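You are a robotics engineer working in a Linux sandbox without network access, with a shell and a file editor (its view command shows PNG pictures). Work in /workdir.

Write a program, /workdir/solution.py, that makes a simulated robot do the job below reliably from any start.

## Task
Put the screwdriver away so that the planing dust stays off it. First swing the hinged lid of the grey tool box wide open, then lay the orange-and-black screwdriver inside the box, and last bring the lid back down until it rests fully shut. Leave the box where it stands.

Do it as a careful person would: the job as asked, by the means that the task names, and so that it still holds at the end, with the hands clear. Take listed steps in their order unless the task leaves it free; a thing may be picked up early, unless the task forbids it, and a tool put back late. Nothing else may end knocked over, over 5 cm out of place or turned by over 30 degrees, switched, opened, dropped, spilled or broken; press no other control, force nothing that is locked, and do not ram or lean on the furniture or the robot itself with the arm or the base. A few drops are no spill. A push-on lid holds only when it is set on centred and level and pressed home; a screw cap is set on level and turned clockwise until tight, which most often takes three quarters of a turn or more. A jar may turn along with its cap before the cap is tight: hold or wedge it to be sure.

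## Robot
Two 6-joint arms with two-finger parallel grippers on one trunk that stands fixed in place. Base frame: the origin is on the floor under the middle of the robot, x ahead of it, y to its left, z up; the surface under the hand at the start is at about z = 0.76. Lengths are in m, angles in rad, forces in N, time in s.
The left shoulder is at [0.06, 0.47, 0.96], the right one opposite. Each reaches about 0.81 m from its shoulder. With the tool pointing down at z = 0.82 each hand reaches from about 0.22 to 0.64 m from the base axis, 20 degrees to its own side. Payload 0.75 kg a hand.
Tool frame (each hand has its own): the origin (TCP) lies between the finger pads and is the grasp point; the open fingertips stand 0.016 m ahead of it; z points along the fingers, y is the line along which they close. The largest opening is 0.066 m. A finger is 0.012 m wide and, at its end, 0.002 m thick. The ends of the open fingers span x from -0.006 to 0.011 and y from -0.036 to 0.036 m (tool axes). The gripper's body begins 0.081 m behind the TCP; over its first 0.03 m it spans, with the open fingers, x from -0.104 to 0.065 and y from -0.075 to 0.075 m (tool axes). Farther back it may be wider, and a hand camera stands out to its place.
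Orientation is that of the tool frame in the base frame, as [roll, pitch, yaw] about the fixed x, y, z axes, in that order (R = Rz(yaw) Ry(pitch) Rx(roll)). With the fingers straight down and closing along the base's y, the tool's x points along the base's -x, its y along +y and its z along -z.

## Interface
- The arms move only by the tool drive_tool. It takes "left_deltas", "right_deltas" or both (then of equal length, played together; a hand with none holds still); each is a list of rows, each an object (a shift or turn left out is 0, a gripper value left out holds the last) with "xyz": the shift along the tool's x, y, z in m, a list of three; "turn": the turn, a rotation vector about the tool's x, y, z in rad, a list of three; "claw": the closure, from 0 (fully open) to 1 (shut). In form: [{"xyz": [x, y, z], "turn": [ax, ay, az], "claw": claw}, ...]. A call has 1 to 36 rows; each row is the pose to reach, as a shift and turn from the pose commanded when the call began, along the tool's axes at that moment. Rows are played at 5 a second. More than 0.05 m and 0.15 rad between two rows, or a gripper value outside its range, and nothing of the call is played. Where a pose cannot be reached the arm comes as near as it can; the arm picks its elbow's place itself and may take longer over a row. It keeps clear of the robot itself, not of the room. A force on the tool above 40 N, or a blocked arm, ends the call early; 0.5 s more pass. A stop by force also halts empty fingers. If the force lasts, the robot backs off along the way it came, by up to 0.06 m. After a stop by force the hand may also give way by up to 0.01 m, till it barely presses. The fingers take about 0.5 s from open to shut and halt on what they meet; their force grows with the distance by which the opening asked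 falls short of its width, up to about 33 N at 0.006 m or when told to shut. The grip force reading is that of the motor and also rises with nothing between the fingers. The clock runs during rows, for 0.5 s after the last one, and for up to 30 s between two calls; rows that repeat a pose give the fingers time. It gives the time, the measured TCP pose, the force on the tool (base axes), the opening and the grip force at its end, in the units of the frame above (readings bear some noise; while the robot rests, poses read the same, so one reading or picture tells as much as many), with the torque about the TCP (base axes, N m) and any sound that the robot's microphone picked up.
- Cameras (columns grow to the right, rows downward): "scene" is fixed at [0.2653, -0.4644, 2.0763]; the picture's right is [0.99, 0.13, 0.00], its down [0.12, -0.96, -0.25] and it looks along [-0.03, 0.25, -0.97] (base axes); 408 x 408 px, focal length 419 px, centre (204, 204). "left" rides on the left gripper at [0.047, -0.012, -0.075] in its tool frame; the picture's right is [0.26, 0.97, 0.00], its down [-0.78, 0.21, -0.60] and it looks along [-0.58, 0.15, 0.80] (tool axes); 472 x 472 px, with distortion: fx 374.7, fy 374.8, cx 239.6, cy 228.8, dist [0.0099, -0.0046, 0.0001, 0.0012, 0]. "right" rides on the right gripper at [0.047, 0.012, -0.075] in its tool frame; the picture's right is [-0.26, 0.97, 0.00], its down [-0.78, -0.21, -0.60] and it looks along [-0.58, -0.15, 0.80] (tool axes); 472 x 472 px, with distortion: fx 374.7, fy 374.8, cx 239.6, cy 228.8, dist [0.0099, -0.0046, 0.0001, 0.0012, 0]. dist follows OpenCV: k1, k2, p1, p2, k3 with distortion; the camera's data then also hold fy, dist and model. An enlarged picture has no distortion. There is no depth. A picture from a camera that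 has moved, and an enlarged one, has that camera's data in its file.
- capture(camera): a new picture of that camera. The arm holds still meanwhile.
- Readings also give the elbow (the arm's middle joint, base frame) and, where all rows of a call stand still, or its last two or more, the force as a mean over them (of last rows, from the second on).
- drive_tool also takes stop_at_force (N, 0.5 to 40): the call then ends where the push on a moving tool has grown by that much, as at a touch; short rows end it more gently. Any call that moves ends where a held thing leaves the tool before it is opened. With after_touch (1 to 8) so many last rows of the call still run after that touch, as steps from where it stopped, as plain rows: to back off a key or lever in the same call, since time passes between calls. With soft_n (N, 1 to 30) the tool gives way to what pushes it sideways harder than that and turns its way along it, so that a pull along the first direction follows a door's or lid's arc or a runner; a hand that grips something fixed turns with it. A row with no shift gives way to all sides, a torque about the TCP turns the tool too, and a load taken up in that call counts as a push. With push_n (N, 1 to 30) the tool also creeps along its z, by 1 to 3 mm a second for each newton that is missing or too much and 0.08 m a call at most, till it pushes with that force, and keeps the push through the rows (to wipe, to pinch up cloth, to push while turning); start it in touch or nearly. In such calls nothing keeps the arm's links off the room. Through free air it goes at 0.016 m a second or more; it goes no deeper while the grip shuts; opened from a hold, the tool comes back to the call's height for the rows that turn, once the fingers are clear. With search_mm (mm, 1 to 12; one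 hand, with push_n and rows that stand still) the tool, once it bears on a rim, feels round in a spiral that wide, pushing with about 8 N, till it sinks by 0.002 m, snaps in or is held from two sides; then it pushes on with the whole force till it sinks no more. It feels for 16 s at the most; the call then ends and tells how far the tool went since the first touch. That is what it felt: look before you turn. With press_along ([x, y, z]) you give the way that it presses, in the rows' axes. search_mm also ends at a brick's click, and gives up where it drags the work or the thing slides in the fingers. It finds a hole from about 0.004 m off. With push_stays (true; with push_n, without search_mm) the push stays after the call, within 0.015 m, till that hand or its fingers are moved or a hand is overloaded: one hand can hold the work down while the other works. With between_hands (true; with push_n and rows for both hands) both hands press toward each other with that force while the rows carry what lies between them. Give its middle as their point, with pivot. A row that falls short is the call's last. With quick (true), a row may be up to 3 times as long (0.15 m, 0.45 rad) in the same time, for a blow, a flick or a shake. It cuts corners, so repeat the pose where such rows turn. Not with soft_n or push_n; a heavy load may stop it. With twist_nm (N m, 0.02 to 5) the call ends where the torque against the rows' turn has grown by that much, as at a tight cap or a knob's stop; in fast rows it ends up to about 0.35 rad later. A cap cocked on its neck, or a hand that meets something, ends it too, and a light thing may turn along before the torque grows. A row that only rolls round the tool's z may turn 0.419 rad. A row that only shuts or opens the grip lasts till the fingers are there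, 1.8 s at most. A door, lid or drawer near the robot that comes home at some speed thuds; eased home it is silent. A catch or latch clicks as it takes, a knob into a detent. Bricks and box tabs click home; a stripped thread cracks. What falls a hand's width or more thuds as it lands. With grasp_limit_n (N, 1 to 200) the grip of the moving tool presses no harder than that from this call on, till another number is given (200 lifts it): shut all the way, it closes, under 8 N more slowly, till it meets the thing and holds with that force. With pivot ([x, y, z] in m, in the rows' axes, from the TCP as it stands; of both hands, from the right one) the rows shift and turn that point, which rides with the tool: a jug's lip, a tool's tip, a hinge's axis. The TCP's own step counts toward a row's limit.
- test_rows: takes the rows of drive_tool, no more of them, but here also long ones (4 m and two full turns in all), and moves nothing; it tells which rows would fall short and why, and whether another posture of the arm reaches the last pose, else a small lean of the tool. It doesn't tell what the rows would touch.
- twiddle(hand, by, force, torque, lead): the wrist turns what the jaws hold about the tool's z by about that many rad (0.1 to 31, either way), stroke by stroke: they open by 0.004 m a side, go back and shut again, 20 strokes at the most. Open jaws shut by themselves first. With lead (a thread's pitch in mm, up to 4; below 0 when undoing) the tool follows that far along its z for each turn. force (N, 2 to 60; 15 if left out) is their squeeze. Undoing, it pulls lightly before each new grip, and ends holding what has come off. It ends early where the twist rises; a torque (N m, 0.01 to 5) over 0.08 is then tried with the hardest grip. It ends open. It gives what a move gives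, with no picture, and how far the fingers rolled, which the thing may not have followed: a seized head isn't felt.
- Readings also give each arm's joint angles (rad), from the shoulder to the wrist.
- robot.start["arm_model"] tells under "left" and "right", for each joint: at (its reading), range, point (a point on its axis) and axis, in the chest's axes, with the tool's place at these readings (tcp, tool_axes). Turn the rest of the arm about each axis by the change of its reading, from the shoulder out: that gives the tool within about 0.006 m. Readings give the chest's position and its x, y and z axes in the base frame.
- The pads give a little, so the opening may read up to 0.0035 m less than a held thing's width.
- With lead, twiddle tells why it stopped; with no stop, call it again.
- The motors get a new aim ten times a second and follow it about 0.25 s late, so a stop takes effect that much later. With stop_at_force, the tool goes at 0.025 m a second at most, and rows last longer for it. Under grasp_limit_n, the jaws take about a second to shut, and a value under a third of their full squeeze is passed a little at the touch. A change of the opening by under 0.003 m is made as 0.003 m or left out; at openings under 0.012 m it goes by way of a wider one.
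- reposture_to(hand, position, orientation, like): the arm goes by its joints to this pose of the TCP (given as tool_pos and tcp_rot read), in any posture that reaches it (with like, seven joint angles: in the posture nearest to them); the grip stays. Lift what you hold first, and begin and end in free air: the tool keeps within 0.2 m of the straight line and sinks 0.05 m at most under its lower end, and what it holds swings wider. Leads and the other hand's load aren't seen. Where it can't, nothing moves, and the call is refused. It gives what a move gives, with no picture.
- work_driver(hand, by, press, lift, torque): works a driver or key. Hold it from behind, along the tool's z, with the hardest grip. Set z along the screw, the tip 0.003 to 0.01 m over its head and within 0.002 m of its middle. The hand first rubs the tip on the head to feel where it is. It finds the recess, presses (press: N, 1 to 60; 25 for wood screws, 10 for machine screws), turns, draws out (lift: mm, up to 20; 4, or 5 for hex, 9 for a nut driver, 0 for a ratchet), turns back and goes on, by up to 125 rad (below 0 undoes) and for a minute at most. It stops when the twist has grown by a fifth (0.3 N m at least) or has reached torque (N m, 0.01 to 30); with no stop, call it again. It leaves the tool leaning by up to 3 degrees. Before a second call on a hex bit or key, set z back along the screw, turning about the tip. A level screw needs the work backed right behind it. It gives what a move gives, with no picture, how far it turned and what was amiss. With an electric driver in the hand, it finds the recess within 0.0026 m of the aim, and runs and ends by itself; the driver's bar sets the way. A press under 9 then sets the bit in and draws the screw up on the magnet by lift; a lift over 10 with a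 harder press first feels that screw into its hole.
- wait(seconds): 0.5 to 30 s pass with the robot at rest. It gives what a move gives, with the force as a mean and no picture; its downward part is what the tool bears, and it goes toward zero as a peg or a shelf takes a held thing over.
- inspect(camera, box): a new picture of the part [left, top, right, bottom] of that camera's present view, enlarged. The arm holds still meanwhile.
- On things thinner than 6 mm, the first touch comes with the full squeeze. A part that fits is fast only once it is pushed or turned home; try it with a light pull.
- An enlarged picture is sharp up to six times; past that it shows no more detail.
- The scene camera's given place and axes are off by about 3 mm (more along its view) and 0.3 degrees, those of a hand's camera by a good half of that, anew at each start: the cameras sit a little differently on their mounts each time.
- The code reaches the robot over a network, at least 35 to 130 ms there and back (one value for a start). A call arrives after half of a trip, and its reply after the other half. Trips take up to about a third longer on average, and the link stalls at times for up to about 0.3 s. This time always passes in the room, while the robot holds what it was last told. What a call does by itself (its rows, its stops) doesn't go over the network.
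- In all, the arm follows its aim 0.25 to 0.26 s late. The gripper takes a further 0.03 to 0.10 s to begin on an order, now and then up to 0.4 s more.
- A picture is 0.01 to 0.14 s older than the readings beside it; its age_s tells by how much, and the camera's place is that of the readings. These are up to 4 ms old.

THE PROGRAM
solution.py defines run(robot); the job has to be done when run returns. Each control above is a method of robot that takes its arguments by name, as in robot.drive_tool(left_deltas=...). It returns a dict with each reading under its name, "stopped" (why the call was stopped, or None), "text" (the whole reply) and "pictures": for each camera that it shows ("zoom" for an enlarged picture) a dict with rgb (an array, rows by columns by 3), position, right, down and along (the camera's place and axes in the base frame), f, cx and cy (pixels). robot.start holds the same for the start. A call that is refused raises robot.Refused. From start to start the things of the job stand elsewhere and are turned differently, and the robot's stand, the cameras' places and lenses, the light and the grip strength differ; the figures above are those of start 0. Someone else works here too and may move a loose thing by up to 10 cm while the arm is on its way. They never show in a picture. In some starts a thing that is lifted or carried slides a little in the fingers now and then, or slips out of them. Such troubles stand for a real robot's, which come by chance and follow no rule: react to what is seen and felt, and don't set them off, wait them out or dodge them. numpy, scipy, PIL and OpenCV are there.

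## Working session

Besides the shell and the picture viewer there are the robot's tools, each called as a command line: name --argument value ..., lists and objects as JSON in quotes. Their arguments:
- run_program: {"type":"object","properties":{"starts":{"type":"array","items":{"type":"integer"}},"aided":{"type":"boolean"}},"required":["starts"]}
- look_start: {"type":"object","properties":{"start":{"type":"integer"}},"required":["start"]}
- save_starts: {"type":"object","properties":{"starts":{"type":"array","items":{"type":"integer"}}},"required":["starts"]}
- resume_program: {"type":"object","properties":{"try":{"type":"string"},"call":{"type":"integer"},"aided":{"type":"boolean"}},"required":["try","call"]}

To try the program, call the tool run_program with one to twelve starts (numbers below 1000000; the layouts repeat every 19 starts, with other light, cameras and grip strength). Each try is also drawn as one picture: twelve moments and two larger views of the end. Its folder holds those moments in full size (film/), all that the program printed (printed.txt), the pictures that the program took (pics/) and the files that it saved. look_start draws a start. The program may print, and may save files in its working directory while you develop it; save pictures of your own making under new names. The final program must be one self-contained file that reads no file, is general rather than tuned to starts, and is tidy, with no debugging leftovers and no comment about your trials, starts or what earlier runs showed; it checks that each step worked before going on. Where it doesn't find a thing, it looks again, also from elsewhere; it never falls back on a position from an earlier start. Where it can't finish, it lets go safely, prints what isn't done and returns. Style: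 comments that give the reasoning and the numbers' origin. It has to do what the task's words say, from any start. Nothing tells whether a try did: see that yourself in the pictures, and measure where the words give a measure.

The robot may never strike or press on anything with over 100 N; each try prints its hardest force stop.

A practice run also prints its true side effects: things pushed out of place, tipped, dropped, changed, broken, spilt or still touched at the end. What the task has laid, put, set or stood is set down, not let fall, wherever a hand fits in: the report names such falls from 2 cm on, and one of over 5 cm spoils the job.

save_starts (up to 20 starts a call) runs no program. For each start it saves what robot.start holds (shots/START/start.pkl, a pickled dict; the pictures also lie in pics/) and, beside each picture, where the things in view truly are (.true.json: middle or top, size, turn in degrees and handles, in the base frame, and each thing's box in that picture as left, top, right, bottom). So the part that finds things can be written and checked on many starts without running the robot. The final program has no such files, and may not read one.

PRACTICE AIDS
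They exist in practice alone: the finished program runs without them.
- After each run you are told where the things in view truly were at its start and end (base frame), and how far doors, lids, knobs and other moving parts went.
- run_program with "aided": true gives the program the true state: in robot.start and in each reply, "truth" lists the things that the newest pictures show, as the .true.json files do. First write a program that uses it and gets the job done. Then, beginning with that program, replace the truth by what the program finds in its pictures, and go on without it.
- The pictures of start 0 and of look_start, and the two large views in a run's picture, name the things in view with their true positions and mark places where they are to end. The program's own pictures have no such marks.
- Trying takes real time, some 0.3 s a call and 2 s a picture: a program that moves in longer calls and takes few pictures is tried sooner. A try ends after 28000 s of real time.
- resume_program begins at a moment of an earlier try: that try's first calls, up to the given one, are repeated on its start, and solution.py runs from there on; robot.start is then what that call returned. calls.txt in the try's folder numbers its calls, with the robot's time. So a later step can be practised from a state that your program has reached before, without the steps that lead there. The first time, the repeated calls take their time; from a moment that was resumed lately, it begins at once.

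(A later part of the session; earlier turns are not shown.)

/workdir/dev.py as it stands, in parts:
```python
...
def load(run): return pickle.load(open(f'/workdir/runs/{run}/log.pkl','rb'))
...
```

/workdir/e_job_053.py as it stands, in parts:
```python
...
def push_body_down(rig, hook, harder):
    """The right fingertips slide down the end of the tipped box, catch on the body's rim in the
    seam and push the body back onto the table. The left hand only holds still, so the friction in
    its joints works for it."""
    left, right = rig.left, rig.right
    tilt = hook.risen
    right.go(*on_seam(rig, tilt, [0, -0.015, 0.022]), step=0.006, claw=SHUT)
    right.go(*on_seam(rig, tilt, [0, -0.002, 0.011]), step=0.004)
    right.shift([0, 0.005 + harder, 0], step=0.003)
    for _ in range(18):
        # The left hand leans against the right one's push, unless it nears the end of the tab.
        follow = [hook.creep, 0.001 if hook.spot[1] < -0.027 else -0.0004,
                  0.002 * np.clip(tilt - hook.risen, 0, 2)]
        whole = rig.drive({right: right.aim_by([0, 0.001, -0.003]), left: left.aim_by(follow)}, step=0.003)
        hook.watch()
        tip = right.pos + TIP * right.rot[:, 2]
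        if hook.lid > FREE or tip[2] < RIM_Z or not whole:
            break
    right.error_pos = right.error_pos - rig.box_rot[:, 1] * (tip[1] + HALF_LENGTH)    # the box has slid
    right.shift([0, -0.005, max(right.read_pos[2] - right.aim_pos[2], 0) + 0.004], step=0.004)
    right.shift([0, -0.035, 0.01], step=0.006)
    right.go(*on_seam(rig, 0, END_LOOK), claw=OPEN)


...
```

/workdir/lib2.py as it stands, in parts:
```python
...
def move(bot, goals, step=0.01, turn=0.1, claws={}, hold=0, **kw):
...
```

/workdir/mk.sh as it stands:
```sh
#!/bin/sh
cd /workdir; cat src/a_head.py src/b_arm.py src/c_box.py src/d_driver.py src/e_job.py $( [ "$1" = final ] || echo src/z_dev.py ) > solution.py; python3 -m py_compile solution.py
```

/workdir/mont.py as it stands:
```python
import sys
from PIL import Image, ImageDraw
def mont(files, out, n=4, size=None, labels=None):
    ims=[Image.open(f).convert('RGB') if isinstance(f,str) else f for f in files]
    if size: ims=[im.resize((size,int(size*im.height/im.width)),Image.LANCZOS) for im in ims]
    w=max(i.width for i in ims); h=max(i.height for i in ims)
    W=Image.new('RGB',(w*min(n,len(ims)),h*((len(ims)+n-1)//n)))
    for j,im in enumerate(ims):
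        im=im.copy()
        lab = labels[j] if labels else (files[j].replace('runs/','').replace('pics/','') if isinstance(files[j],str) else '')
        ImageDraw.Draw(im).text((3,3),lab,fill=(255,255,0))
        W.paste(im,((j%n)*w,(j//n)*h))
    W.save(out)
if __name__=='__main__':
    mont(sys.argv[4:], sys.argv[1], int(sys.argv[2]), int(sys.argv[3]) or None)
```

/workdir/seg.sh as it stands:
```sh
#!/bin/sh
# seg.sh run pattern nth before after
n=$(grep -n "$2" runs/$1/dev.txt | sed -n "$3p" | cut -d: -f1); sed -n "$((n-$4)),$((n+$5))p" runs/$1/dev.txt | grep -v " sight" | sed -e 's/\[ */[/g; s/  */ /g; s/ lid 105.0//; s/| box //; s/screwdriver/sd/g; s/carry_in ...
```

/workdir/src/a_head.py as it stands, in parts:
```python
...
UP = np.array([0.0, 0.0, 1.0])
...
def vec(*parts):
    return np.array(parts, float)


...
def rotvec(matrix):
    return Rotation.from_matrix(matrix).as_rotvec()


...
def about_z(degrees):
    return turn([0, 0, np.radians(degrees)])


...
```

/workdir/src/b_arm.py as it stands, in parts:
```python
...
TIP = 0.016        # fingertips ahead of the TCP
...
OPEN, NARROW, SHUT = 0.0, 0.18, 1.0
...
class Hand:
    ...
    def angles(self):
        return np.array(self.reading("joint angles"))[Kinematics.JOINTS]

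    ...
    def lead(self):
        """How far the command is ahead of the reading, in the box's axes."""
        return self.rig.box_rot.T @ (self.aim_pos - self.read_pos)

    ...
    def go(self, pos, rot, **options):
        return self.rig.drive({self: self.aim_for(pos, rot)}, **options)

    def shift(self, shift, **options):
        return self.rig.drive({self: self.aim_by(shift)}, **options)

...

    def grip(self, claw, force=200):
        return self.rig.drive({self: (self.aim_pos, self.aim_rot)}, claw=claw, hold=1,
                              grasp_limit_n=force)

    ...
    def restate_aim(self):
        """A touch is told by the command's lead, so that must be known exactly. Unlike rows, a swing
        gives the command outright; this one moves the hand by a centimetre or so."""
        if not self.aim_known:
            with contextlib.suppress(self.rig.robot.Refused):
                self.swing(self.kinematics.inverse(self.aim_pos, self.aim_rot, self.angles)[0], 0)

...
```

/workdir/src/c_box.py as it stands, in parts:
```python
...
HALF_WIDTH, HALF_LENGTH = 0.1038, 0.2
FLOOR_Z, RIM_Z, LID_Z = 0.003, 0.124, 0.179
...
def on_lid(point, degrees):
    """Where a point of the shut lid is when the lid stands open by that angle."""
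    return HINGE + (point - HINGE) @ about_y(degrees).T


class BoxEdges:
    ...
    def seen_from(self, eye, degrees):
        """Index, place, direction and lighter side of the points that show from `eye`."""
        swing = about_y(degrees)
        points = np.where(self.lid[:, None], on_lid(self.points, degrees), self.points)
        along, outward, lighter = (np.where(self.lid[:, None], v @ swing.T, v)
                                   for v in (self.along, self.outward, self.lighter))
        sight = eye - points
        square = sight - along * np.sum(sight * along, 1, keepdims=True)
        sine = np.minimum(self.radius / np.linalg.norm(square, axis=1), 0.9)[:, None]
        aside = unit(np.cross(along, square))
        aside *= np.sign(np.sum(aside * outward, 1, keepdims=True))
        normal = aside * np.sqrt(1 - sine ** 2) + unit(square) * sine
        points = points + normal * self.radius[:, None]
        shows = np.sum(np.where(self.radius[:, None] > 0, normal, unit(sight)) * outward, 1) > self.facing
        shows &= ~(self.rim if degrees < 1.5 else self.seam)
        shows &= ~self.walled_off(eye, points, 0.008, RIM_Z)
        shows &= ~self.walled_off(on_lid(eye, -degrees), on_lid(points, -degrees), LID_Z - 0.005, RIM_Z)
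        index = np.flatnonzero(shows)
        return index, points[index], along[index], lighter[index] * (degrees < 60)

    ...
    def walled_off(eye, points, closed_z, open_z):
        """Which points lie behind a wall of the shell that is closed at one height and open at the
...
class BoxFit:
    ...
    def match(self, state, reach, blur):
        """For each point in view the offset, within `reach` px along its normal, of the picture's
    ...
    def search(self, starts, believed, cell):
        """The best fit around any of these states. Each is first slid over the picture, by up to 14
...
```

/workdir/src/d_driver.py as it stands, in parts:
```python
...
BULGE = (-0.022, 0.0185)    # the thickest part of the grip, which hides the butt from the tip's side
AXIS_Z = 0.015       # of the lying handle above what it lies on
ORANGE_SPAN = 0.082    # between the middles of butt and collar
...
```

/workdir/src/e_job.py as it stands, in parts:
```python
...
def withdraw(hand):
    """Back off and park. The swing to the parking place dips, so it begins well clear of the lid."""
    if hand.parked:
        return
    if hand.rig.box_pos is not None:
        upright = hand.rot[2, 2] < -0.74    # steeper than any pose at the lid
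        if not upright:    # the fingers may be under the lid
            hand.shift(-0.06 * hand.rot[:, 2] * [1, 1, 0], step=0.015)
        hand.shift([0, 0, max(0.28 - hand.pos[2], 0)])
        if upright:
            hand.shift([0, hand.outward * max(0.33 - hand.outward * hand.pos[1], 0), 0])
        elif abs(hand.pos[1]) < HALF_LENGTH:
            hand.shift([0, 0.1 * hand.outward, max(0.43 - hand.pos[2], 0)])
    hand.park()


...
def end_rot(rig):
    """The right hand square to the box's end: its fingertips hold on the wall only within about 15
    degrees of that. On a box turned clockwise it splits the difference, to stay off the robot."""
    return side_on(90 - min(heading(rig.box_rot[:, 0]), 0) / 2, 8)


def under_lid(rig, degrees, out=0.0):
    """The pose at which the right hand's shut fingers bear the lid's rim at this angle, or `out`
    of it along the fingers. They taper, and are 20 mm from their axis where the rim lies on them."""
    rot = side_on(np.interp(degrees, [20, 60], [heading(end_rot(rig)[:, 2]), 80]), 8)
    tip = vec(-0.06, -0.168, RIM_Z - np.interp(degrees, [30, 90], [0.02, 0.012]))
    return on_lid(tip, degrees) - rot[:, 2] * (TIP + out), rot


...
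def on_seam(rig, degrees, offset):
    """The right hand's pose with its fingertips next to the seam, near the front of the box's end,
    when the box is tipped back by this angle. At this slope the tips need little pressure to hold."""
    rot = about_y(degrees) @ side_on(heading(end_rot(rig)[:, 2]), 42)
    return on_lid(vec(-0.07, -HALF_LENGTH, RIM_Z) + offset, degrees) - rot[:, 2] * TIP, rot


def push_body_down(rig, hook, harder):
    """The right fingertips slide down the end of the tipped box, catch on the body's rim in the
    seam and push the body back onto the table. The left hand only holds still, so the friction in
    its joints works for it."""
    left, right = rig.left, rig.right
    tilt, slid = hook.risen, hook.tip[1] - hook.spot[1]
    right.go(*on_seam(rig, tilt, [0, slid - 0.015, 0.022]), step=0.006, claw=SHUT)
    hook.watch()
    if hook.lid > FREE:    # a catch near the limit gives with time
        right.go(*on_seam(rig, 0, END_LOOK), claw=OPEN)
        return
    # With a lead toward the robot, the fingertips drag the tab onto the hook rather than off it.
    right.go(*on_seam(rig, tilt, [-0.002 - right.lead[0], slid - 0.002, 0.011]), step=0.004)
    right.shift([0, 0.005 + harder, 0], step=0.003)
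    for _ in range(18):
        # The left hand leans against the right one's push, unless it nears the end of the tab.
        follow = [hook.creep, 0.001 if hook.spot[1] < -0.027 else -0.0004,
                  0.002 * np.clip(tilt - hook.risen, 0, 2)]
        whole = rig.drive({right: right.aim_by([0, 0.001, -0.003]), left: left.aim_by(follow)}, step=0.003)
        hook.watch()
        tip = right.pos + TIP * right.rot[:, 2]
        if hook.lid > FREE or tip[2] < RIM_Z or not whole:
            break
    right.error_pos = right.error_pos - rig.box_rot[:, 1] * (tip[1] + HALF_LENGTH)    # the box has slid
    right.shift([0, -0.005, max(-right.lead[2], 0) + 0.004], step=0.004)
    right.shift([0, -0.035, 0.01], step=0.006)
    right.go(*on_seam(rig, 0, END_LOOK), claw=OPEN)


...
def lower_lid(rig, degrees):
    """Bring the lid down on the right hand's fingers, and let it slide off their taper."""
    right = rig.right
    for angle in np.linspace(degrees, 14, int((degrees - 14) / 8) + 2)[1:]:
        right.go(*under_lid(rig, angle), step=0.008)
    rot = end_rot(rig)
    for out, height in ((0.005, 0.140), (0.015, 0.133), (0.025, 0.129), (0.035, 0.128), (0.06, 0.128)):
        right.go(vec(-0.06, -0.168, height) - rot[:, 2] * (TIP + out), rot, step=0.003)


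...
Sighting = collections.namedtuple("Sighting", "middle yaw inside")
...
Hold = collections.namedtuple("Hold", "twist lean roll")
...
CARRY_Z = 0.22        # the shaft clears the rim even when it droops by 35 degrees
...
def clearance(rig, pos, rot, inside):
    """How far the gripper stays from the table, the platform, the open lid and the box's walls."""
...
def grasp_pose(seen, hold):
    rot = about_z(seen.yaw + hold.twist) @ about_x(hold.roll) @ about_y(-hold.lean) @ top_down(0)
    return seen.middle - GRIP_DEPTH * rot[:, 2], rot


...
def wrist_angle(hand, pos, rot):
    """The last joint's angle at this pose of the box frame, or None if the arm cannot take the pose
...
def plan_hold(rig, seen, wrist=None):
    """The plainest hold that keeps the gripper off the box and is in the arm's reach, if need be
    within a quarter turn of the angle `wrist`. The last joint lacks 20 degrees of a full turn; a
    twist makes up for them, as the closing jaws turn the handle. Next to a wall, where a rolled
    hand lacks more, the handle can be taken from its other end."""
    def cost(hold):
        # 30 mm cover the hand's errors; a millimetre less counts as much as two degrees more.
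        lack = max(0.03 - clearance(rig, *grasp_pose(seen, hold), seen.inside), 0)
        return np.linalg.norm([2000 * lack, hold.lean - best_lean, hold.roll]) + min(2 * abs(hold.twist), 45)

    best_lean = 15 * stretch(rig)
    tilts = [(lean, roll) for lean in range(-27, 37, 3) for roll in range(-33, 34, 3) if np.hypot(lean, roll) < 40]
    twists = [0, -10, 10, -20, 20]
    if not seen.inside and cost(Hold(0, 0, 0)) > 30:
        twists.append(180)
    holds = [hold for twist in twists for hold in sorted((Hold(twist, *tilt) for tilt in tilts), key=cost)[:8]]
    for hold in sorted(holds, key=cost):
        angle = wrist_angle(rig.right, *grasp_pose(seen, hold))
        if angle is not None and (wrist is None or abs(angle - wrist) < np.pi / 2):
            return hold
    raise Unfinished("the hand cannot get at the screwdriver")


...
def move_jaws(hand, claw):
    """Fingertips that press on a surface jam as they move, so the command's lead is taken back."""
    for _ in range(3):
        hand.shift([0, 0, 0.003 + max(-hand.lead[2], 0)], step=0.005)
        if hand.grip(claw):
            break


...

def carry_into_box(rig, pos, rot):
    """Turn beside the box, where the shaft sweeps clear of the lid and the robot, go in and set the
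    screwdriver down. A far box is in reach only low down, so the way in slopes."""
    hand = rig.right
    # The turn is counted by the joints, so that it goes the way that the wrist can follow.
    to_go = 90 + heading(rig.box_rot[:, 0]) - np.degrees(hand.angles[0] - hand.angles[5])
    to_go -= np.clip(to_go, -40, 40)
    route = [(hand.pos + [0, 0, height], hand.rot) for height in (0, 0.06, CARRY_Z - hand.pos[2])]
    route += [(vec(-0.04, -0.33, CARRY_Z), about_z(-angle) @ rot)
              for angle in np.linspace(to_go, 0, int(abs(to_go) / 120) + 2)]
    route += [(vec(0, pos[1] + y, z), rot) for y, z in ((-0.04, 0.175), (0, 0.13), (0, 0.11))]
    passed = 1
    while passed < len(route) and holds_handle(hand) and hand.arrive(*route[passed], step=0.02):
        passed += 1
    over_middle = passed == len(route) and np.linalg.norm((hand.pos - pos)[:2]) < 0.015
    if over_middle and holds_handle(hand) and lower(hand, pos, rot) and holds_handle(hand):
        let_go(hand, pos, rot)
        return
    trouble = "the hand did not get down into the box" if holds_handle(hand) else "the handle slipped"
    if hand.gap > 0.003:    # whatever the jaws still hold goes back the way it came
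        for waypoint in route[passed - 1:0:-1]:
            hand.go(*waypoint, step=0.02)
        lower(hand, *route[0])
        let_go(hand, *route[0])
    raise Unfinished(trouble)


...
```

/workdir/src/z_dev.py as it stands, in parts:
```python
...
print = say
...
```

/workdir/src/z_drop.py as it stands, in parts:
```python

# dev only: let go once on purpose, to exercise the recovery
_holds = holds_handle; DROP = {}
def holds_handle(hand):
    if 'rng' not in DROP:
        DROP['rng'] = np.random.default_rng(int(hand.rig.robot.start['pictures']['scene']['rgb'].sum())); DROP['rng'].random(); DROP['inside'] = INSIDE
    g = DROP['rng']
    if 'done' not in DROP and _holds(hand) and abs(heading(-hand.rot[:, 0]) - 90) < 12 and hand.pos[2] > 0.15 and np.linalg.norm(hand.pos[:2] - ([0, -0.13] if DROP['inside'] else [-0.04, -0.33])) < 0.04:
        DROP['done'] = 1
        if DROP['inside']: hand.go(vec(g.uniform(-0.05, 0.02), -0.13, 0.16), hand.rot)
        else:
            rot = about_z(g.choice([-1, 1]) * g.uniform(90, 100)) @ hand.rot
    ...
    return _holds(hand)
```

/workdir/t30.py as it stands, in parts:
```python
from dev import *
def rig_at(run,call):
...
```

```bash
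cd /workdir; python3 - <<'E'
import re,glob,numpy as np
for d in sorted(glob.glob('runs/06[012]_*')+glob.glob('runs/055_*')):
    t=open(d+'/dev.txt').read().split('\n')
    b0=None;last=None;x0=None
    for i,l in enumerate(t):
        m=re.search(r'box \[([-0-9.]+), ([-0-9.]+)\] (-?\d+) t(\d+)',l)
        if m and b0 is None: b0=[float(x) for x in m.groups()]
        if ' __init__ l' in l: x0=int(re.search(r'l \[ *(-?\d+)',l).group(1))
        if ' step l' in l: x1=int(re.search(r'l \[ *(-?\d+)',l).group(1))
        if ' sight ' in l: last=l
        if 'push_body_down r' in l:
            b=[float(x) for x in m.groups()]
            tw=float(re.findall(r'\[([^\]]*)\]',last)[2].split()[2])
            n=sum('push_body_down r' in x and 'g6' in x for x in t)
            print(d[5:],'true dx %.0f dy %.0f dyaw %d tilt %d | hand dx %d twist %.1f | pushes %d'%((b[0]-b0[0])*1000,(b[1]-b0[1])*1000,b[2]-b0[2],b[3],x1-x0,-tw,n)); break
E
```

```text
055_start112 true dx 3 dy -8 dyaw 3 tilt 5 | hand dx 6 twist 3.7 | pushes 1
055_start116 true dx 2 dy -2 dyaw 1 tilt 6 | hand dx 4 twist 1.8 | pushes 1
055_start117 true dx 3 dy -4 dyaw 2 tilt 4 | hand dx 6 twist 3.0 | pushes 1
055_start118 true dx 2 dy -1 dyaw 0 tilt 6 | hand dx 3 twist -0.1 | pushes 1
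055_start121 true dx 11 dy -2 dyaw 1 tilt 5 | hand dx 14 twist 0.8 | pushes 2
055_start122 true dx 9 dy -8 dyaw 3 tilt 5 | hand dx 11 twist 2.9 | pushes 1
055_start126 true dx 5 dy -1 dyaw 0 tilt 6 | hand dx 7 twist -0.6 | pushes 1
055_start129 true dx 3 dy -1 dyaw 1 tilt 5 | hand dx 4 twist 0.4 | pushes 1
055_start130 true dx 3 dy -3 dyaw 1 tilt 6 | hand dx 7 twist 1.4 | pushes 1
055_start132 true dx 4 dy -3 dyaw 1 tilt 6 | hand dx 8 twist 0.8 | pushes 1
060_start134 true dx 4 dy -4 dyaw 2 tilt 5 | hand dx 8 twist 2.7 | pushes 2
060_start137 true dx 3 dy 1 dyaw 0 tilt 4 | hand dx 5 twist -0.1 | pushes 1
060_start138 true dx 4 dy -2 dyaw 0 tilt 5 | hand dx 6 twist 0.7 | pushes 1
060_start139 true dx 4 dy -8 dyaw 2 tilt 5 | hand dx 8 twist 2.9 | pushes 1
060_start142 true dx 0 dy -2 dyaw 0 tilt 6 | hand dx 5 twist 0.6 | pushes 1
060_start144 true dx 10 dy -2 dyaw 1 tilt 4 | hand dx 10 twist 0.9 | pushes 1
060_start147 true dx 8 dy -4 dyaw 2 tilt 6 | hand dx 11 twist 2.1 | pushes 1
060_start148 true dx 2 dy 0 dyaw 0 tilt 4 | hand dx 5 twist -0.1 | pushes 1
061_start112 true dx 4 dy -11 dyaw 4 tilt 6 | hand dx 8 twist 4.6 | pushes 1
061_start118 true dx 2 dy 0 dyaw 0 tilt 6 | hand dx 4 twist -0.4 | pushes 1
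061_start129 true dx 3 dy -1 dyaw 1 tilt 5 | hand dx 3 twist 0.3 | pushes 1
061_start134 true dx 8 dy -3 dyaw 2 tilt 5 | hand dx 8 twist 2.7 | pushes 1
061_start137 true dx 3 dy 0 dyaw 0 tilt 5 | hand dx 4 twist 0.6 | pushes 2
061_start148 true dx 2 dy 0 dyaw 1 tilt 4 | hand dx 5 twist 0.6 | pushes 1
062_start134 true dx 8 dy -3 dyaw 2 tilt 5 | hand dx 6 twist 3.2 | pushes 4
062_start137 true dx 3 dy -1 dyaw 0 tilt 6 | hand dx 3 twist 0.6 | pushes 1
062_start138 true dx 4 dy -2 dyaw 0 tilt 5 | hand dx 7 twist 0.3 | pushes 1
062_start142 true dx 2 dy -1 dyaw 0 tilt 5 | hand dx 5 twist 0.3 | pushes 1
062_start144 true dx 9 dy -2 dyaw 1 tilt 4 | hand dx 9 twist 1.1 | pushes 1
062_start148 true dx 2 dy -1 dyaw 1 tilt 4 | hand dx 4 twist 1.0 | pushes 1
```

```bash
cd /workdir; python3 - <<'E'
def sub(p,pairs):
    s=open(p).read()
    for old,new in pairs:
        assert s.count(old)==1,(s.count(old),old); s=s.replace(old,new)
    open(p,'w').write(s)
sub('src/c_box.py',[("self.walled_off(eye, points, 0.008, RIM_Z)","self.walled_off(eye, points, 0.008, RIM_Z - 0.0015)")])
sub('src/b_arm.py',[('''    def grip(self, claw''','''    def ease_off(self):
        """Take back the command's downward lead, so that the hand no longer presses on anything."""
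        self.shift([0, 0, 0.003 + max(-self.lead[2], 0)], step=0.005)

    def grip(self, claw''')])
sub('src/d_driver.py',[('''AXIS_Z = 0.015 ''','''TIP_PLACE = 0.159
AXIS_Z = 0.015 ''')])
sub('src/e_job.py',[
('''    tilt, slid = hook.risen, hook.tip[1] - hook.spot[1]
    right.go(*on_seam(rig, tilt, [0, slid - 0.015, 0.022]), step=0.006, claw=SHUT)
''','''    tilt = hook.risen
    # The box has slid along with the tab and turned about it.
    slid = (hook.tip - on_lid(hook.spot, tilt)) * [1, 1, 0] - [hook.twist * HALF_LENGTH, 0, 0]
    right.go(*on_seam(rig, tilt, slid + [0, -0.015, 0.022]), step=0.006, claw=SHUT)
'''),
('''on_seam(rig, tilt, [-0.002 - right.lead[0], slid - 0.002, 0.011])''','''on_seam(rig, tilt, slid + [-0.002 - right.lead[0], -0.002, 0.011])'''),
('''    right = rig.right
    for angle in np.linspace(degrees, 14, int((degrees - 14) / 8) + 2)[1:]:
        right.go(*under_lid(rig, angle), step=0.008)
    rot = end_rot(rig)
    for out, height in ((0.005, 0.140), (0.015, 0.133), (0.025, 0.129), (0.035, 0.128), (0.06, 0.128)):
        right.go(vec(-0.06, -0.168, height) - rot[:, 2] * (TIP + out), rot, step=0.003)
''','''    right, rot = rig.right, end_rot(rig)
    route = [under_lid(rig, angle) for angle in np.linspace(degrees, 14, int((degrees - 14) / 8) + 2)[1:]]
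    route += [(vec(-0.06, -0.168, z) - rot[:, 2] * (TIP + out), rot)
              for out, z in ((0.005, 0.14), (0.015, 0.133), (0.025, 0.129), (0.035, 0.128), (0.06, 0.128))]
    right.restate_aim()
    for pos, rot in route:
        right.go(pos, rot, step=0.008 if pos[2] > 0.16 else 0.003)
        # Fingers that are lower than they were seen to be lie on the body's rim, and would drag it.
        if right.lead[2] < -0.002:
            right.error_pos = right.error_pos - UP * (right.pos[2] - pos[2] + 0.002)
            right.ease_off()
'''),
('''        if not upright:    # the fingers may be under the lid
''','''        if hand.lead[2] < -0.005:
            hand.ease_off()
        if not upright:    # the fingers may be under the lid
'''),
('''    """Fingertips that press on a surface jam as they move, so the command's lead is taken back."""
    for _ in range(3):
        hand.shift([0, 0, 0.003 + max(-hand.lead[2], 0)], step=0.005)
''','''    """Fingertips that press on a surface jam as they move."""
    for _ in range(3):
        hand.ease_off()
'''),
('''    holds = [hold for twist in twists for hold in sorted((Hold(twist, *tilt) for tilt in tilts), key=cost)[:8]]
    for hold in sorted(holds, key=cost):
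        angle = wrist_angle(rig.right, *grasp_pose(seen, hold))
''','''    for hold in sorted((Hold(twist, *tilt) for twist in twists for tilt in tilts), key=cost):
        pos, rot = grasp_pose(seen, hold)
        angle = wrist_angle(rig.right, pos, rot) if clearance(rig, pos, rot, seen.inside) > 0 else None
'''),
('''def carry_into_box(rig, pos, rot):''','''def carry_into_box(rig, seen, pos, rot):'''),
('''    route = [(hand.pos + [0, 0, height], hand.rot) for height in (0, 0.06, CARRY_Z - hand.pos[2])]
''','''    # The hand leaves the way it came; a shaft that reaches under the open lid is first drawn out.
    clear = hand.pos - 0.06 * hand.rot[:, 2]
    tip = seen.middle + about_z(seen.yaw) @ vec(TIP_PLACE, 0, 0)
    if tip[0] > HALF_WIDTH - 0.03 and not seen.inside:
        clear[1] += np.sign(clear[1]) * max(HALF_LENGTH + 0.04 - abs(tip[1]), 0)
    route = [(point, hand.rot) for point in (hand.pos, clear, vec(*clear[:2], CARRY_Z))]
'''),
('''    carry_into_box(rig, pos, rot)
    rig.laid''','''    carry_into_box(rig, seen, pos, rot)
    rig.laid'''),
])
E
cat > t32.py <<'E'
from t30 import *
rig,L=rig_at('062_start134',371)
for m,y,ins,w in (((-46.4,-269.8,13.3),-174,False,rig.right.angles[5]),((-46.4,-269.8,13.3),-174,False,None),((-30,-400,15),-174,False,None),((600,-700,15),0,False,None),((50,0,18),80,True,None),((-70,100,18),100,True,None),((60,-150,18),100,True,None),((0,0,18),-90,True,None)):
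    t=time.time()
    try: h=plan_hold(rig,Sighting(vec(*m)/1000,y,ins),w); print(m,y,h,round(clearance(rig,*grasp_pose(Sighting(vec(*m)/1000,y,ins),h),ins)*1000),end=' ')
    except Unfinished as e: print(m,y,e,end=' ')
    print('%.1f s'%(time.time()-t))
E
OMP_NUM_THREADS=1 python3 t32.py
```

```text
(-46.4, -269.8, 13.3) -174 Hold(twist=0, lean=-18, roll=-12) 14 0.4 s
(-46.4, -269.8, 13.3) -174 Hold(twist=0, lean=-18, roll=-12) 14 0.3 s
(-30, -400, 15) -174 Hold(twist=0, lean=0, roll=3) 57 0.2 s
(600, -700, 15) 0 the hand cannot get at the screwdriver 22.2 s
(50, 0, 18) 80 Hold(twist=0, lean=18, roll=-24) 20 0.2 s
(-70, 100, 18) 100 the hand cannot get at the screwdriver 0.5 s
(60, -150, 18) 100 Hold(twist=0, lean=-27, roll=-24) 11 0.2 s
(0, 0, 18) -90 Hold(twist=0, lean=-6, roll=0) 23 0.2 s
```

```bash
cd /workdir; ./mk.sh; echo "INSIDE = False" >> solution.py; cat src/z_drop.py >> solution.py
```

```text
(no output)
```

run_program --starts '[134,137,144,148,121,131]' --aided true

```text
start 134: the program ran to its end; ended at 401 s after 278 calls; force stops 0; side effects: none; picture: runs/063_start134/film.png
truly, at the start (base frame, m): tool box lid middle [0.332, 0.064, 0.927], turned to -0.0 degrees (shut 0.0, open 105.0); cross screwdriver middle [0.373, -0.444, 0.775], turned -98.0 degrees; tool box middle [0.333, 0.064, 0.821], turned -81.0 degrees
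truly, at the end (base frame, m): tool box lid middle [0.327, 0.074, 0.927], turned to -0.0 degrees (shut 0.0, open 105.0); cross screwdriver middle [0.329, 0.044, 0.779], turned 102.0 degrees; tool box middle [0.328, 0.074, 0.822], turned -80.0 degrees
truly, parts that move: tool box lid turns from 0 (shut) to 105 (open) degrees: -0 at the start, -0 to 105 on the way, -0 at the end
DEV DROP False
Trying to lay the screwdriver in the box: the handle slipped.
The screwdriver lies in the tool box and the lid is shut.

start 137: the program ran to its end; ended at 428 s after 289 calls; force stops 1, the hardest at 44 N; side effects: screwdriver was dropped, not set down; cross screwdriver was let fall 9 cm into its place; picture: runs/063_start137/film.png
truly, at the start (base frame, m): tool box lid middle [0.354, 0.154, 0.927], turned to -0.0 degrees (shut 0.0, open 105.0); cross screwdriver middle [0.409, -0.226, 0.775], turned -93.0 degrees; tool box middle [0.355, 0.154, 0.821], turned -84.0 degrees
truly, at the end (base frame, m): tool box lid middle [0.527, 0.175, 0.977], turned to 105.0 degrees (shut 0.0, open 105.0); cross screwdriver middle [0.47, -0.205, 0.775], turned -97.0 degrees; tool box middle [0.353, 0.155, 0.822], turned -83.0 degrees
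truly, parts that move: tool box lid turns from 0 (shut) to 105 (open) degrees: -0 at the start, -0 to 105 on the way, 105 at the end
Trying to lay the screwdriver in the box: the handle slipped.
Trying to lay the screwdriver in the box: the fingers did not get down beside the screwdriver.
Trying to lay the screwdriver in the box: the fingers did not get down beside the screwdriver.
Trying to lay the screwdriver in the box: the fingers did not get down beside the screwdriver.
Trying to lay the screwdriver in the box: the fingers did not get down beside the screwdriver.
Trying to lay the screwdriver in the box: the fingers did not get down beside the screwdriver.
Not done: lay the screwdriver in the box; shut the lid.

start 144: the program ran to its end; ended at 388 s after 279 calls; force stops 0; side effects: none; picture: runs/063_start144/film.png
truly, at the start (base frame, m): tool box lid middle [0.39, 0.001, 0.927], turned to -0.0 degrees (shut 0.0, open 105.0); cross screwdriver middle [0.367, -0.338, 0.775], turned 148.0 degrees; tool box middle [0.391, 0.001, 0.821], turned -86.0 degrees
truly, at the end (base frame, m): tool box lid middle [0.386, 0.003, 0.927], turned to -0.0 degrees (shut 0.0, open 105.0); cross screwdriver middle [0.388, -0.03, 0.779], turned 93.0 degrees; tool box middle [0.387, 0.004, 0.822], turned -85.0 degrees
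truly, parts that move: tool box lid turns from 0 (shut) to 105 (open) degrees: -0 at the start, -0 to 105 on the way, -0 at the end
DEV DROP False
Trying to lay the screwdriver in the box: the handle slipped.
The screwdriver lies in the tool box and the lid is shut.

start 148: the program ran to its end; ended at 443 s after 314 calls; force stops 0; side effects: none; picture: runs/063_start148/film.png
truly, at the start (base frame, m): tool box lid middle [0.322, 0.171, 0.927], turned to -0.0 degrees (shut 0.0, open 105.0); cross screwdriver middle [0.326, -0.216, 0.775], turned -1.0 degrees; tool box middle [0.323, 0.171, 0.821], turned -86.0 degrees
truly, at the end (base frame, m): tool box lid middle [0.327, 0.189, 0.927], turned to -0.0 degrees (shut 0.0, open 105.0); cross screwdriver middle [0.324, 0.175, 0.772], turned 94.0 degrees; tool box middle [0.328, 0.189, 0.822], turned -83.0 degrees
truly, parts that move: tool box lid turns from 0 (shut) to 105 (open) degrees: -0 at the start, -0 to 105 on the way, -0 at the end
Trying to lay the screwdriver in the box: the handle slipped.
DEV DROP False
Trying to lay the screwdriver in the box: the handle slipped.
The screwdriver lies in the tool box and the lid is shut.

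start 121: the program ran to its end; ended at 404 s after 264 calls; force stops 0; side effects: none; picture: runs/063_start121/film.png
truly, at the start (base frame, m): tool box lid middle [0.364, -0.048, 0.927], turned to -0.0 degrees (shut 0.0, open 105.0); cross screwdriver middle [0.369, -0.394, 0.775], turned -123.0 degrees; tool box middle [0.365, -0.048, 0.821], turned -79.0 degrees
truly, at the end (base frame, m): tool box lid middle [0.363, -0.031, 0.927], turned to -0.0 degrees (shut 0.0, open 105.0); cross screwdriver middle [0.376, -0.06, 0.779], turned 99.0 degrees; tool box middle [0.364, -0.031, 0.822], turned -79.0 degrees
truly, parts that move: tool box lid turns from 0 (shut) to 105 (open) degrees: -0 at the start, -0 to 105 on the way, -0 at the end
DEV DROP False
Trying to lay the screwdriver in the box: the handle slipped.
The screwdriver lies in the tool box and the lid is shut.

start 131: the program ran to its end; ended at 426 s after 290 calls; force stops 0; side effects: none; picture: runs/063_start131/film.png
truly, at the start (base frame, m): tool box lid middle [0.424, -0.012, 0.927], turned to -0.0 degrees (shut 0.0, open 105.0); cross screwdriver middle [0.477, -0.363, 0.768], turned -157.0 degrees; tool box middle [0.425, -0.012, 0.821], turned -92.0 degrees
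truly, at the end (base frame, m): tool box lid middle [0.424, -0.009, 0.927], turned to -0.0 degrees (shut 0.0, open 105.0); cross screwdriver middle [0.424, -0.046, 0.777], turned 88.0 degrees; tool box middle [0.425, -0.009, 0.821], turned -91.0 degrees
truly, parts that move: tool box lid turns from 0 (shut) to 105 (open) degrees: -0 at the start, -0 to 105 on the way, -0 at the end; planer depth knob turns from 0 (shut) to 300 (open) degrees: 75 at the start, 75 to 75 on the way, 75 at the end; planer front shoe slides from 0 (shut) to 2 (open) mm: 0.5 at the start, 0.5 to 0.5 on the way, 0.5 at the end
DEV DROP False
Trying to lay the screwdriver in the box: the handle slipped.
The screwdriver lies in the tool box and the lid is shut.
```

```bash
cd /workdir; ./seg.sh 063_start137 "handle slipped" 1 12 0 170; ./seg.sh 063_start137 "did not get down" 1 22 0 170;  ./seg.sh 063_start137 "did not get down" 2 19 0 170; grep -B3 -A3 "at 40 N" runs/063_start137/dev.txt | cut -c1-200
```

```text
135 take_hold r [20 -328 72] p77 lag [5 1 17] F [13 14 -4] g53.9 [0.353, 0.155] -83 t0 sd [21 -337 15] y-93 t0
136 take_hold r [22 -327 73] p78 lag [6 1 18] F [14 14 -3] g53.9 [0.353, 0.155] -83 t0 sd [21 -337 15] y-93 t0
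137 arrive r [22 -332 58] p79 lag [4 2 10] F [8 8 1] g53.9 [0.353, 0.155] -83 t0 sd [21 -337 15] y-93 t0
138 arrive r [24 -332 43] p79 lag [2 -1 1] F [3 3 4] g53.9 [0.353, 0.155] -83 t0 sd [21 -337 15] y-93 t0
139 arrive r [20 -337 21] p78 lag [2 -1 2] F [3 3 6] g53.9 [0.353, 0.155] -83 t0 sd [21 -337 15] y-93 t0
140 touch_down r [20 -337 20] p78 lag [2 -1 1] F [1 3 10] g54.2 [0.353, 0.155] -83 t0 sd [21 -337 15] y-93 t0
141 touch_down r [20 -337 20] p78 lag [1 -2 -2] F [7 8 16] g54.5 [0.353, 0.155] -83 t0 sd [21 -337 15] y-93 t0
142 ease_off r [20 -337 20] p78 lag [1 -2 3] F [5 8 8] g54.5 [0.353, 0.155] -83 t0
143 move_jaws r [20 -337 20] p78 lag [2 -2 3] F [3 4 7] g31.6 [0.353, 0.155] -83 t0 sd [19 -336 15] y-92 t1
144 arrive r [12 -324 60] p76 lag [5 7 24] F [-1 -2 -8] g31.6 [0.353, 0.155] -83 t0 sd [16 -332 52] y-93 t2
145 arrive r [18 -313 170] p77 lag [3 4 74] F [6 7 2] g0.0 [0.353, 0.155] -83 t0 sd [88 -324 15] y-97 t0
 !! 145 stopped in row 7 (right hand): the held thing left the tool; the commanded pose is now the measured one
Trying to lay the sd in the box: the handle slipped.
156 withdraw r [1 -175 269] p75 lag [-2 1 14] F [-12 -15 -9] g66.1 [0.353, 0.155] -83 t0 sd [88 -324 15] y-97 t0
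157 withdraw r [-1 -326 269] p75 lag [0 -2 15] F [15 11 5] g66.1 [0.353, 0.155] -83 t0 sd [88 -324 15] y-97 t0
158 swing r [-303 -830 395] p89 lag [245 526 -114] F [5 -9 6] g66.1 [0.353, 0.155] -83 t0
159 swing r [-169 -739 395] p89 lag [-125 -102 5] F [6 -5 6] g66.1 [0.353, 0.155] -83 t0
160 sd_from_around r [-169 -739 395] p89 lag [-3 2 5] F [6 -5 4] g66.1 [0.353, 0.155] -83 t0 sd [88 -324 15] y-97 t0
 .. 161 sd_from_hand (([117. , -310. , 6.3]), -106, False)
 .. 161 plan_hold (0, 0, -3)
162 swing r [107 -318 239] p87 lag [-227 -449 161] F [-19 -15 -6] g66.1 [0.353, 0.155] -83 t0
163 close_in r [130 -287 119] p87 lag [1 3 10] F [-17 -13 -1] g66.1 [0.353, 0.155] -83 t0 sd [88 -324 15] y-97 t0
 .. 164 sd_from_hand (([83.5, -323.5, 13.8]), -107, False)
 .. 164 plan_hold (0, 6, -3)
165 close_in r [98 -294 110] p82 lag [1 2 27] F [24 20 -1] g66.1 [0.353, 0.155] -83 t0 sd [88 -324 15] y-97 t0
 .. 166 sd_from_hand (([85. , -325.7, 15.2]), -108, False)
 .. 166 plan_hold (0, 9, -6)
167 close_in r [99 -301 94] p81 lag [1 -1 6] F [-5 -4 4] g66.1 [0.353, 0.155] -83 t0 sd [88 -324 15] y-97 t0
 .. 168 sd_from_hand (([85.7, -325.3, 15.1]), -108, False)
 .. 168 plan_hold (0, 6, 0)
169 take_hold r [82 -321 73] p83 lag [6 1 27] F [16 14 -3] g53.9 [0.353, 0.155] -83 t0 sd [88 -324 15] y-97 t0
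170 take_hold r [88 -320 75] p84 lag [5 2 27] F [20 17 -3] g53.9 [0.353, 0.155] -83 t0 sd [88 -324 15] y-97 t0
171 arrive r [86 -323 57] p84 lag [6 3 20] F [15 11 -1] g53.9 [0.353, 0.155] -83 t0 sd [88 -324 15] y-97 t0
172 arrive r [88 -321 50] p85 lag [4 1 5] F [-4 -3 4] g53.9 [0.353, 0.155] -83 t0 sd [88 -324 15] y-97 t0
173 arrive r [93 -320 46] p85 lag [-2 -5 -20] F [-5 -1 26] g53.1 [0.353, 0.155] -83 t0 sd [88 -324 15] y-97 t0
Trying to lay the sd in the box: the fingers did not get down beside the sd.
 .. 184 sd_from_hand None
185 withdraw r [-1 -175 269] p75 lag [0 0 14] F [-12 -15 -8] g66.1 [0.353, 0.155] -83 t0 sd [88 -324 15] y-97 t0
186 withdraw r [0 -327 266] p75 lag [0 -2 16] F [15 12 5] g66.1 [0.353, 0.155] -83 t0 sd [88 -324 15] y-97 t0
187 swing r [-304 -830 395] p89 lag [248 525 -115] F [5 -10 8] g66.1 [0.353, 0.155] -83 t0
 .. 189 sd_from_above (([83.2, -312.7, 15.6]), -105, False)
 .. 189 plan_hold (0, 3, -6)
190 swing r [81 -316 252] p83 lag [-323 -552 148] F [-8 -7 -2] g66.1 [0.353, 0.155] -83 t0
191 close_in r [98 -288 133] p84 lag [3 2 3] F [5 3 6] g66.1 [0.353, 0.155] -83 t0 sd [88 -324 15] y-97 t0
 .. 192 sd_from_hand (([83.4, -325.4, 14.3]), -107, False)
 .. 192 plan_hold (0, 9, -6)
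193 close_in r [97 -303 72] p79 lag [3 1 2] F [5 5 6] g66.1 [0.353, 0.155] -83 t0 sd [88 -324 15] y-97 t0
 .. 194 sd_from_hand (([86.2, -325.5, 15.2]), -108, False)
 .. 194 plan_hold (0, 6, 0)
195 take_hold r [83 -323 52] p82 lag [8 6 25] F [20 17 -5] g53.9 [0.353, 0.155] -83 t0 sd [88 -324 15] y-97 t0
196 take_hold r [88 -320 69] p84 lag [8 6 31] F [-1 -1 -6] g53.9 [0.353, 0.155] -83 t0 sd [88 -324 15] y-97 t0
197 take_hold r [90 -320 75] p84 lag [6 6 31] F [-2 -2 -8] g53.9 [0.353, 0.155] -83 t0 sd [88 -324 15] y-97 t0
198 arrive r [90 -319 64] p85 lag [4 2 17] F [13 11 0] g53.9 [0.353, 0.155] -83 t0 sd [88 -324 15] y-97 t0
199 arrive r [88 -322 48] p85 lag [3 1 3] F [4 3 6] g53.9 [0.353, 0.155] -83 t0 sd [88 -324 15] y-97 t0
200 arrive r [91 -321 47] p85 lag [-2 -4 -21] F [-11 -6 26] g53.1 [0.353, 0.155] -83 t0 sd [88 -324 15] y-97 t0
Trying to lay the sd in the box: the fingers did not get down beside the sd.
```

View /workdir/runs/063_start137/film.png

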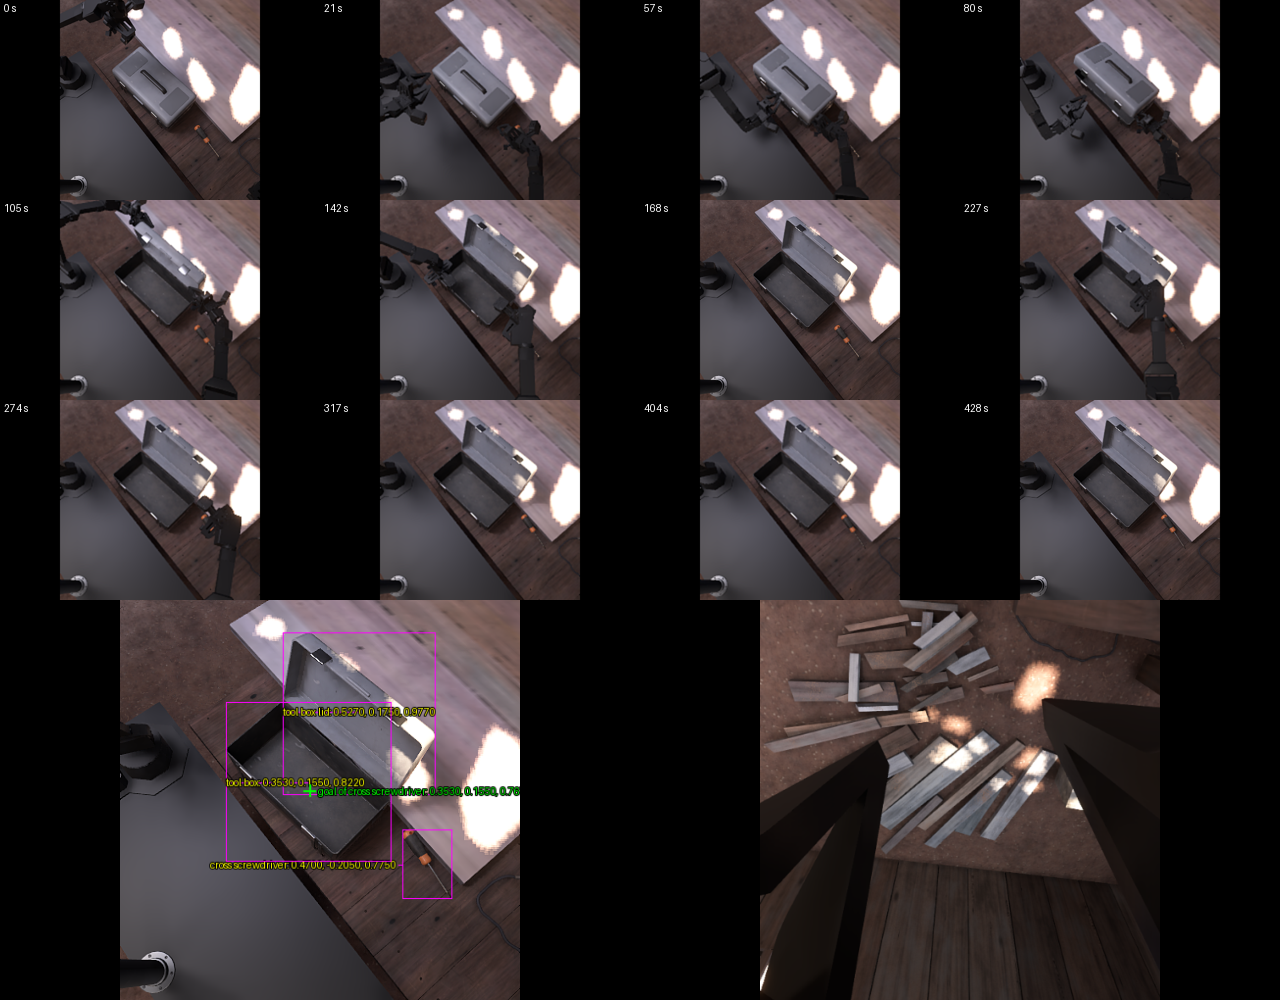

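```bash
cd /workdir; grep -n "!!" runs/063_start137/dev.txt | cut -c1-200; python3 - <<'E'
from dev import *
L=load('063_start137')
prev=None
for i,(c,kw,r,st) in enumerate(L):
    if c=='drive_tool' and st['where'][0] in('arrive','touch_down') and 'take_hold' in st['where']:
        R=Rotation.from_euler('xyz',r['right_tcp_rot']).as_matrix()
        print(i,st['where'][0],round(r['right_tool_pos'][2]*1000),'F',(R.T@r['right_force']).round(0),'T',(R.T@r['right_wrist_torque']).round(2),'y',R[:,1].round(2),'roll lead',np.degrees(rotvec(R.T@st['right'][3])).round(1))
Image.fromarray(np.hstack([L[i][2]['pictures']['right']['rgb'] for i in (164,168)])).save('view/a.png')
E
```

```text
162:   !! 145 stopped in row 7 (right hand): the held thing left the tool; the commanded pose is now the measured one
200:   !! 175 right hand out of reach, approached as far as the arm can: row 8 (row 8: the arm is stretched; short by 0.003 m and 0.0 rad)
251:   !! 219 right hand out of reach, approached as far as the arm can: row 4 (row 4: the arm is stretched; short by 0.026 m and 0.017 rad)
269:   !! 232 right hand out of reach, approached as far as the arm can: row 8 (row 8: the arm is stretched; short by 0.019 m and 0.0 rad)
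297:   !! 256 stopped in row 5 (right hand): the force on the tool passed its limit at 44 N (the readings are from after the stop); the commanded pose is now the measured one
301:   !! 258 right hand out of reach, approached as far as the arm can: row 7 (row 7: the arm is stretched; short by 0.02 m and 0.0 rad)
337:   !! 287 right hand out of reach, approached as far as the arm can: row 7 (row 7: the arm is stretched; short by 0.015 m and 0.0 rad)
137 arrive 818 F [ 8.  7. -3.] T [ 0.32 -0.3   0.04] y [ 0.99 -0.12  0.01] roll lead [-1.   1.3  0.5]
138 arrive 803 F [ 2.  3. -5.] T [ 0.24 -0.38 -0.06] y [ 0.99 -0.12  0.02] roll lead [-0.2  0.1  0.4]
139 arrive 781 F [ 2.  3. -7.] T [ 0.33 -0.33  0.01] y [ 0.99 -0.12 -0.  ] roll lead [-0.4  0.1  0.3]
140 touch_down 780 F [  1.   1. -10.] T [ 0.6  -0.25  0.02] y [ 0.99 -0.12 -0.  ] roll lead [-0.3  0.1  0.3]
141 touch_down 780 F [  6.   6. -18.] T [ 0.89 -0.33 -0.08] y [ 0.99 -0.12 -0.  ] roll lead [-0.2  0.   0.5]
171 arrive 817 F [14. 12. -0.] T [ 0.37 -0.25 -0.01] y [ 0.98 -0.19  0.01] roll lead [-1.6  1.7  0.3]
172 arrive 810 F [-4. -4. -3.] T [ 0.37 -0.29 -0.01] y [ 0.98 -0.19  0.02] roll lead [-0.5  0.8  0.2]
173 arrive 806 F [ -4.  -4. -26.] T [-0.35 -0.26  0.1 ] y [ 0.98 -0.19  0.03] roll lead [ 1.4 -1.  -0. ]
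198 arrive 824 F [14. 11. -1.] T [ 0.35 -0.27  0.03] y [ 0.98 -0.18  0.02] roll lead [-1.1  1.5  0.1]
199 arrive 808 F [ 3.  3. -6.] T [ 0.27 -0.36 -0.01] y [ 0.98 -0.18  0.01] roll lead [-0.3  0.4  0. ]
200 arrive 807 F [ -9.  -9. -25.] T [-0.28 -0.24  0.07] y [ 0.98 -0.19  0.03] roll lead [ 1.2 -1.1 -0.2]
228 arrive 823 F [ 6.  7. -5.] T [ 0.33 -0.31  0.01] y [ 0.98 -0.19 -0.05] roll lead [-1.2  0.8 -0.1]
229 arrive 809 F [ -3.  -2. -13.] T [ 0.13 -0.25  0.09] y [ 0.98 -0.19 -0.03] roll lead [-0.1 -0.2 -0.3]
230 arrive 808 F [-15. -12. -30.] T [-0.44 -0.32  0.1 ] y [ 0.98 -0.19 -0.02] roll lead [ 1.9 -1.7 -0.5]
254 arrive 812 F [ 8.  6. -5.] T [ 0.22 -0.4   0.04] y [ 0.98 -0.19 -0.11] roll lead [-0.3  0.7 -0.2]
255 arrive 811 F [  8.   7. -20.] T [-0.02 -0.21  0.12] y [ 0.98 -0.19 -0.09] roll lead [ 0.6 -0.2 -0.4]
256 arrive 811 F [ 0.  1. -1.] T [-0.16  0.26 -0.02] y [ 0.98 -0.19 -0.08] roll lead [ 2.  -1.7 -0.5]
257 touch_down 810 F [14. 12. -9.] T [ 0.2  -0.23  0.02] y [ 0.98 -0.19 -0.08] roll lead [ 0.2 -0.  -0.1]
283 arrive 812 F [17. 14. -9.] T [ 0.13 -0.27 -0.  ] y [ 0.98 -0.18 -0.1 ] roll lead [-1.3  1.3  0.2]
284 arrive 811 F [  9.   9. -17.] T [ 0.02 -0.23  0.08] y [ 0.98 -0.19 -0.08] roll lead [-0.2  0.2 -0.2]
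285 arrive 810 F [ -6.  -6. -32.] T [-0.47 -0.3   0.2 ] y [ 0.98 -0.19 -0.07] roll lead [ 1.7 -1.5 -0.6]
```

View /workdir/view/a.png

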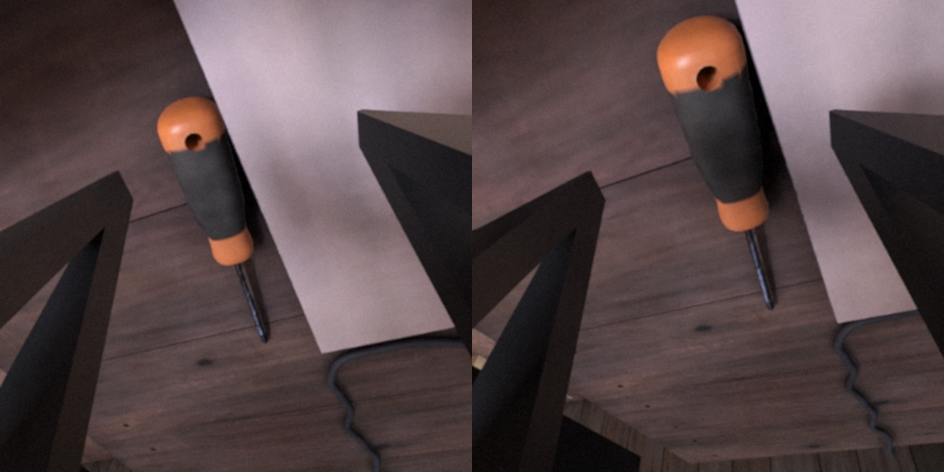

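```bash
cd /workdir; python3 - <<'E'
import re,glob,numpy as np
A=[];B=[]
for d in sorted(glob.glob('runs/06[0123]_*')+glob.glob('runs/05[345]_*')):
    t=open(d+'/dev.txt').read().split('\n'); off=False; a=[];b=[]; pz=None
    for l in t:
        if 'out of reach' in l: off=True
        if ' swing r' in l: off=False
        m=re.match(r'\d+ (\w+) r \[ *(-?\d+) +(-?\d+) +(-?\d+)\] p\d+ lag \[ *(-?\d+) +(-?\d+) +(-?\d+)\] F \[ *(-?\d+) +(-?\d+) +(-?\d+)\]',l)
        if m:
            z=int(m.group(4))
            if not off and pz is not None and z<pz-5 and 32<z<100:
                (b if m.group(1)=='lower' else a if m.group(1) in('arrive','straddle') else []).append((int(m.group(7)),int(m.group(10)),z,d[5:]))
            pz=z
    A+=a;B+=b
for X in (A,B):
    v=np.array([x[:2] for x in X]); print(len(X),np.percentile(v[:,0],[0,1,5,25,50,75,100]),np.percentile(v[:,1],[0,5,50,95,100])); print(sorted(X)[:8])
E
```

```text
219 [-5. -2. -2.  0.  1.  3. 22.] [-8. -6.  6.  8. 18.]
[(-5, 13, 49, '063_start137'), (-3, 6, 84, '054_start107'), (-2, 6, 36, '062_start138'), (-2, 7, 40, '053_start103'), (-2, 7, 41, '054_start103'), (-2, 7, 61, '062_start134'), (-2, 7, 78, '054_start107'), (-2, 7, 79, '055_start122')]
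108 [-10.    -5.86  -2.3    2.     3.     5.    18.  ] [ 2.   3.   5.  11.3 16. ]
[(-10, 16, 63, '062_start144'), (-6, 16, 48, '060_start148'), (-4, 10, 41, '060_start150'), (-4, 16, 41, '063_start121'), (-3, 12, 46, '062_start137'), (-3, 14, 39, '060_start142'), (-1, 7, 84, '062_start144'), (-1, 8, 39, '063_start134')]
```

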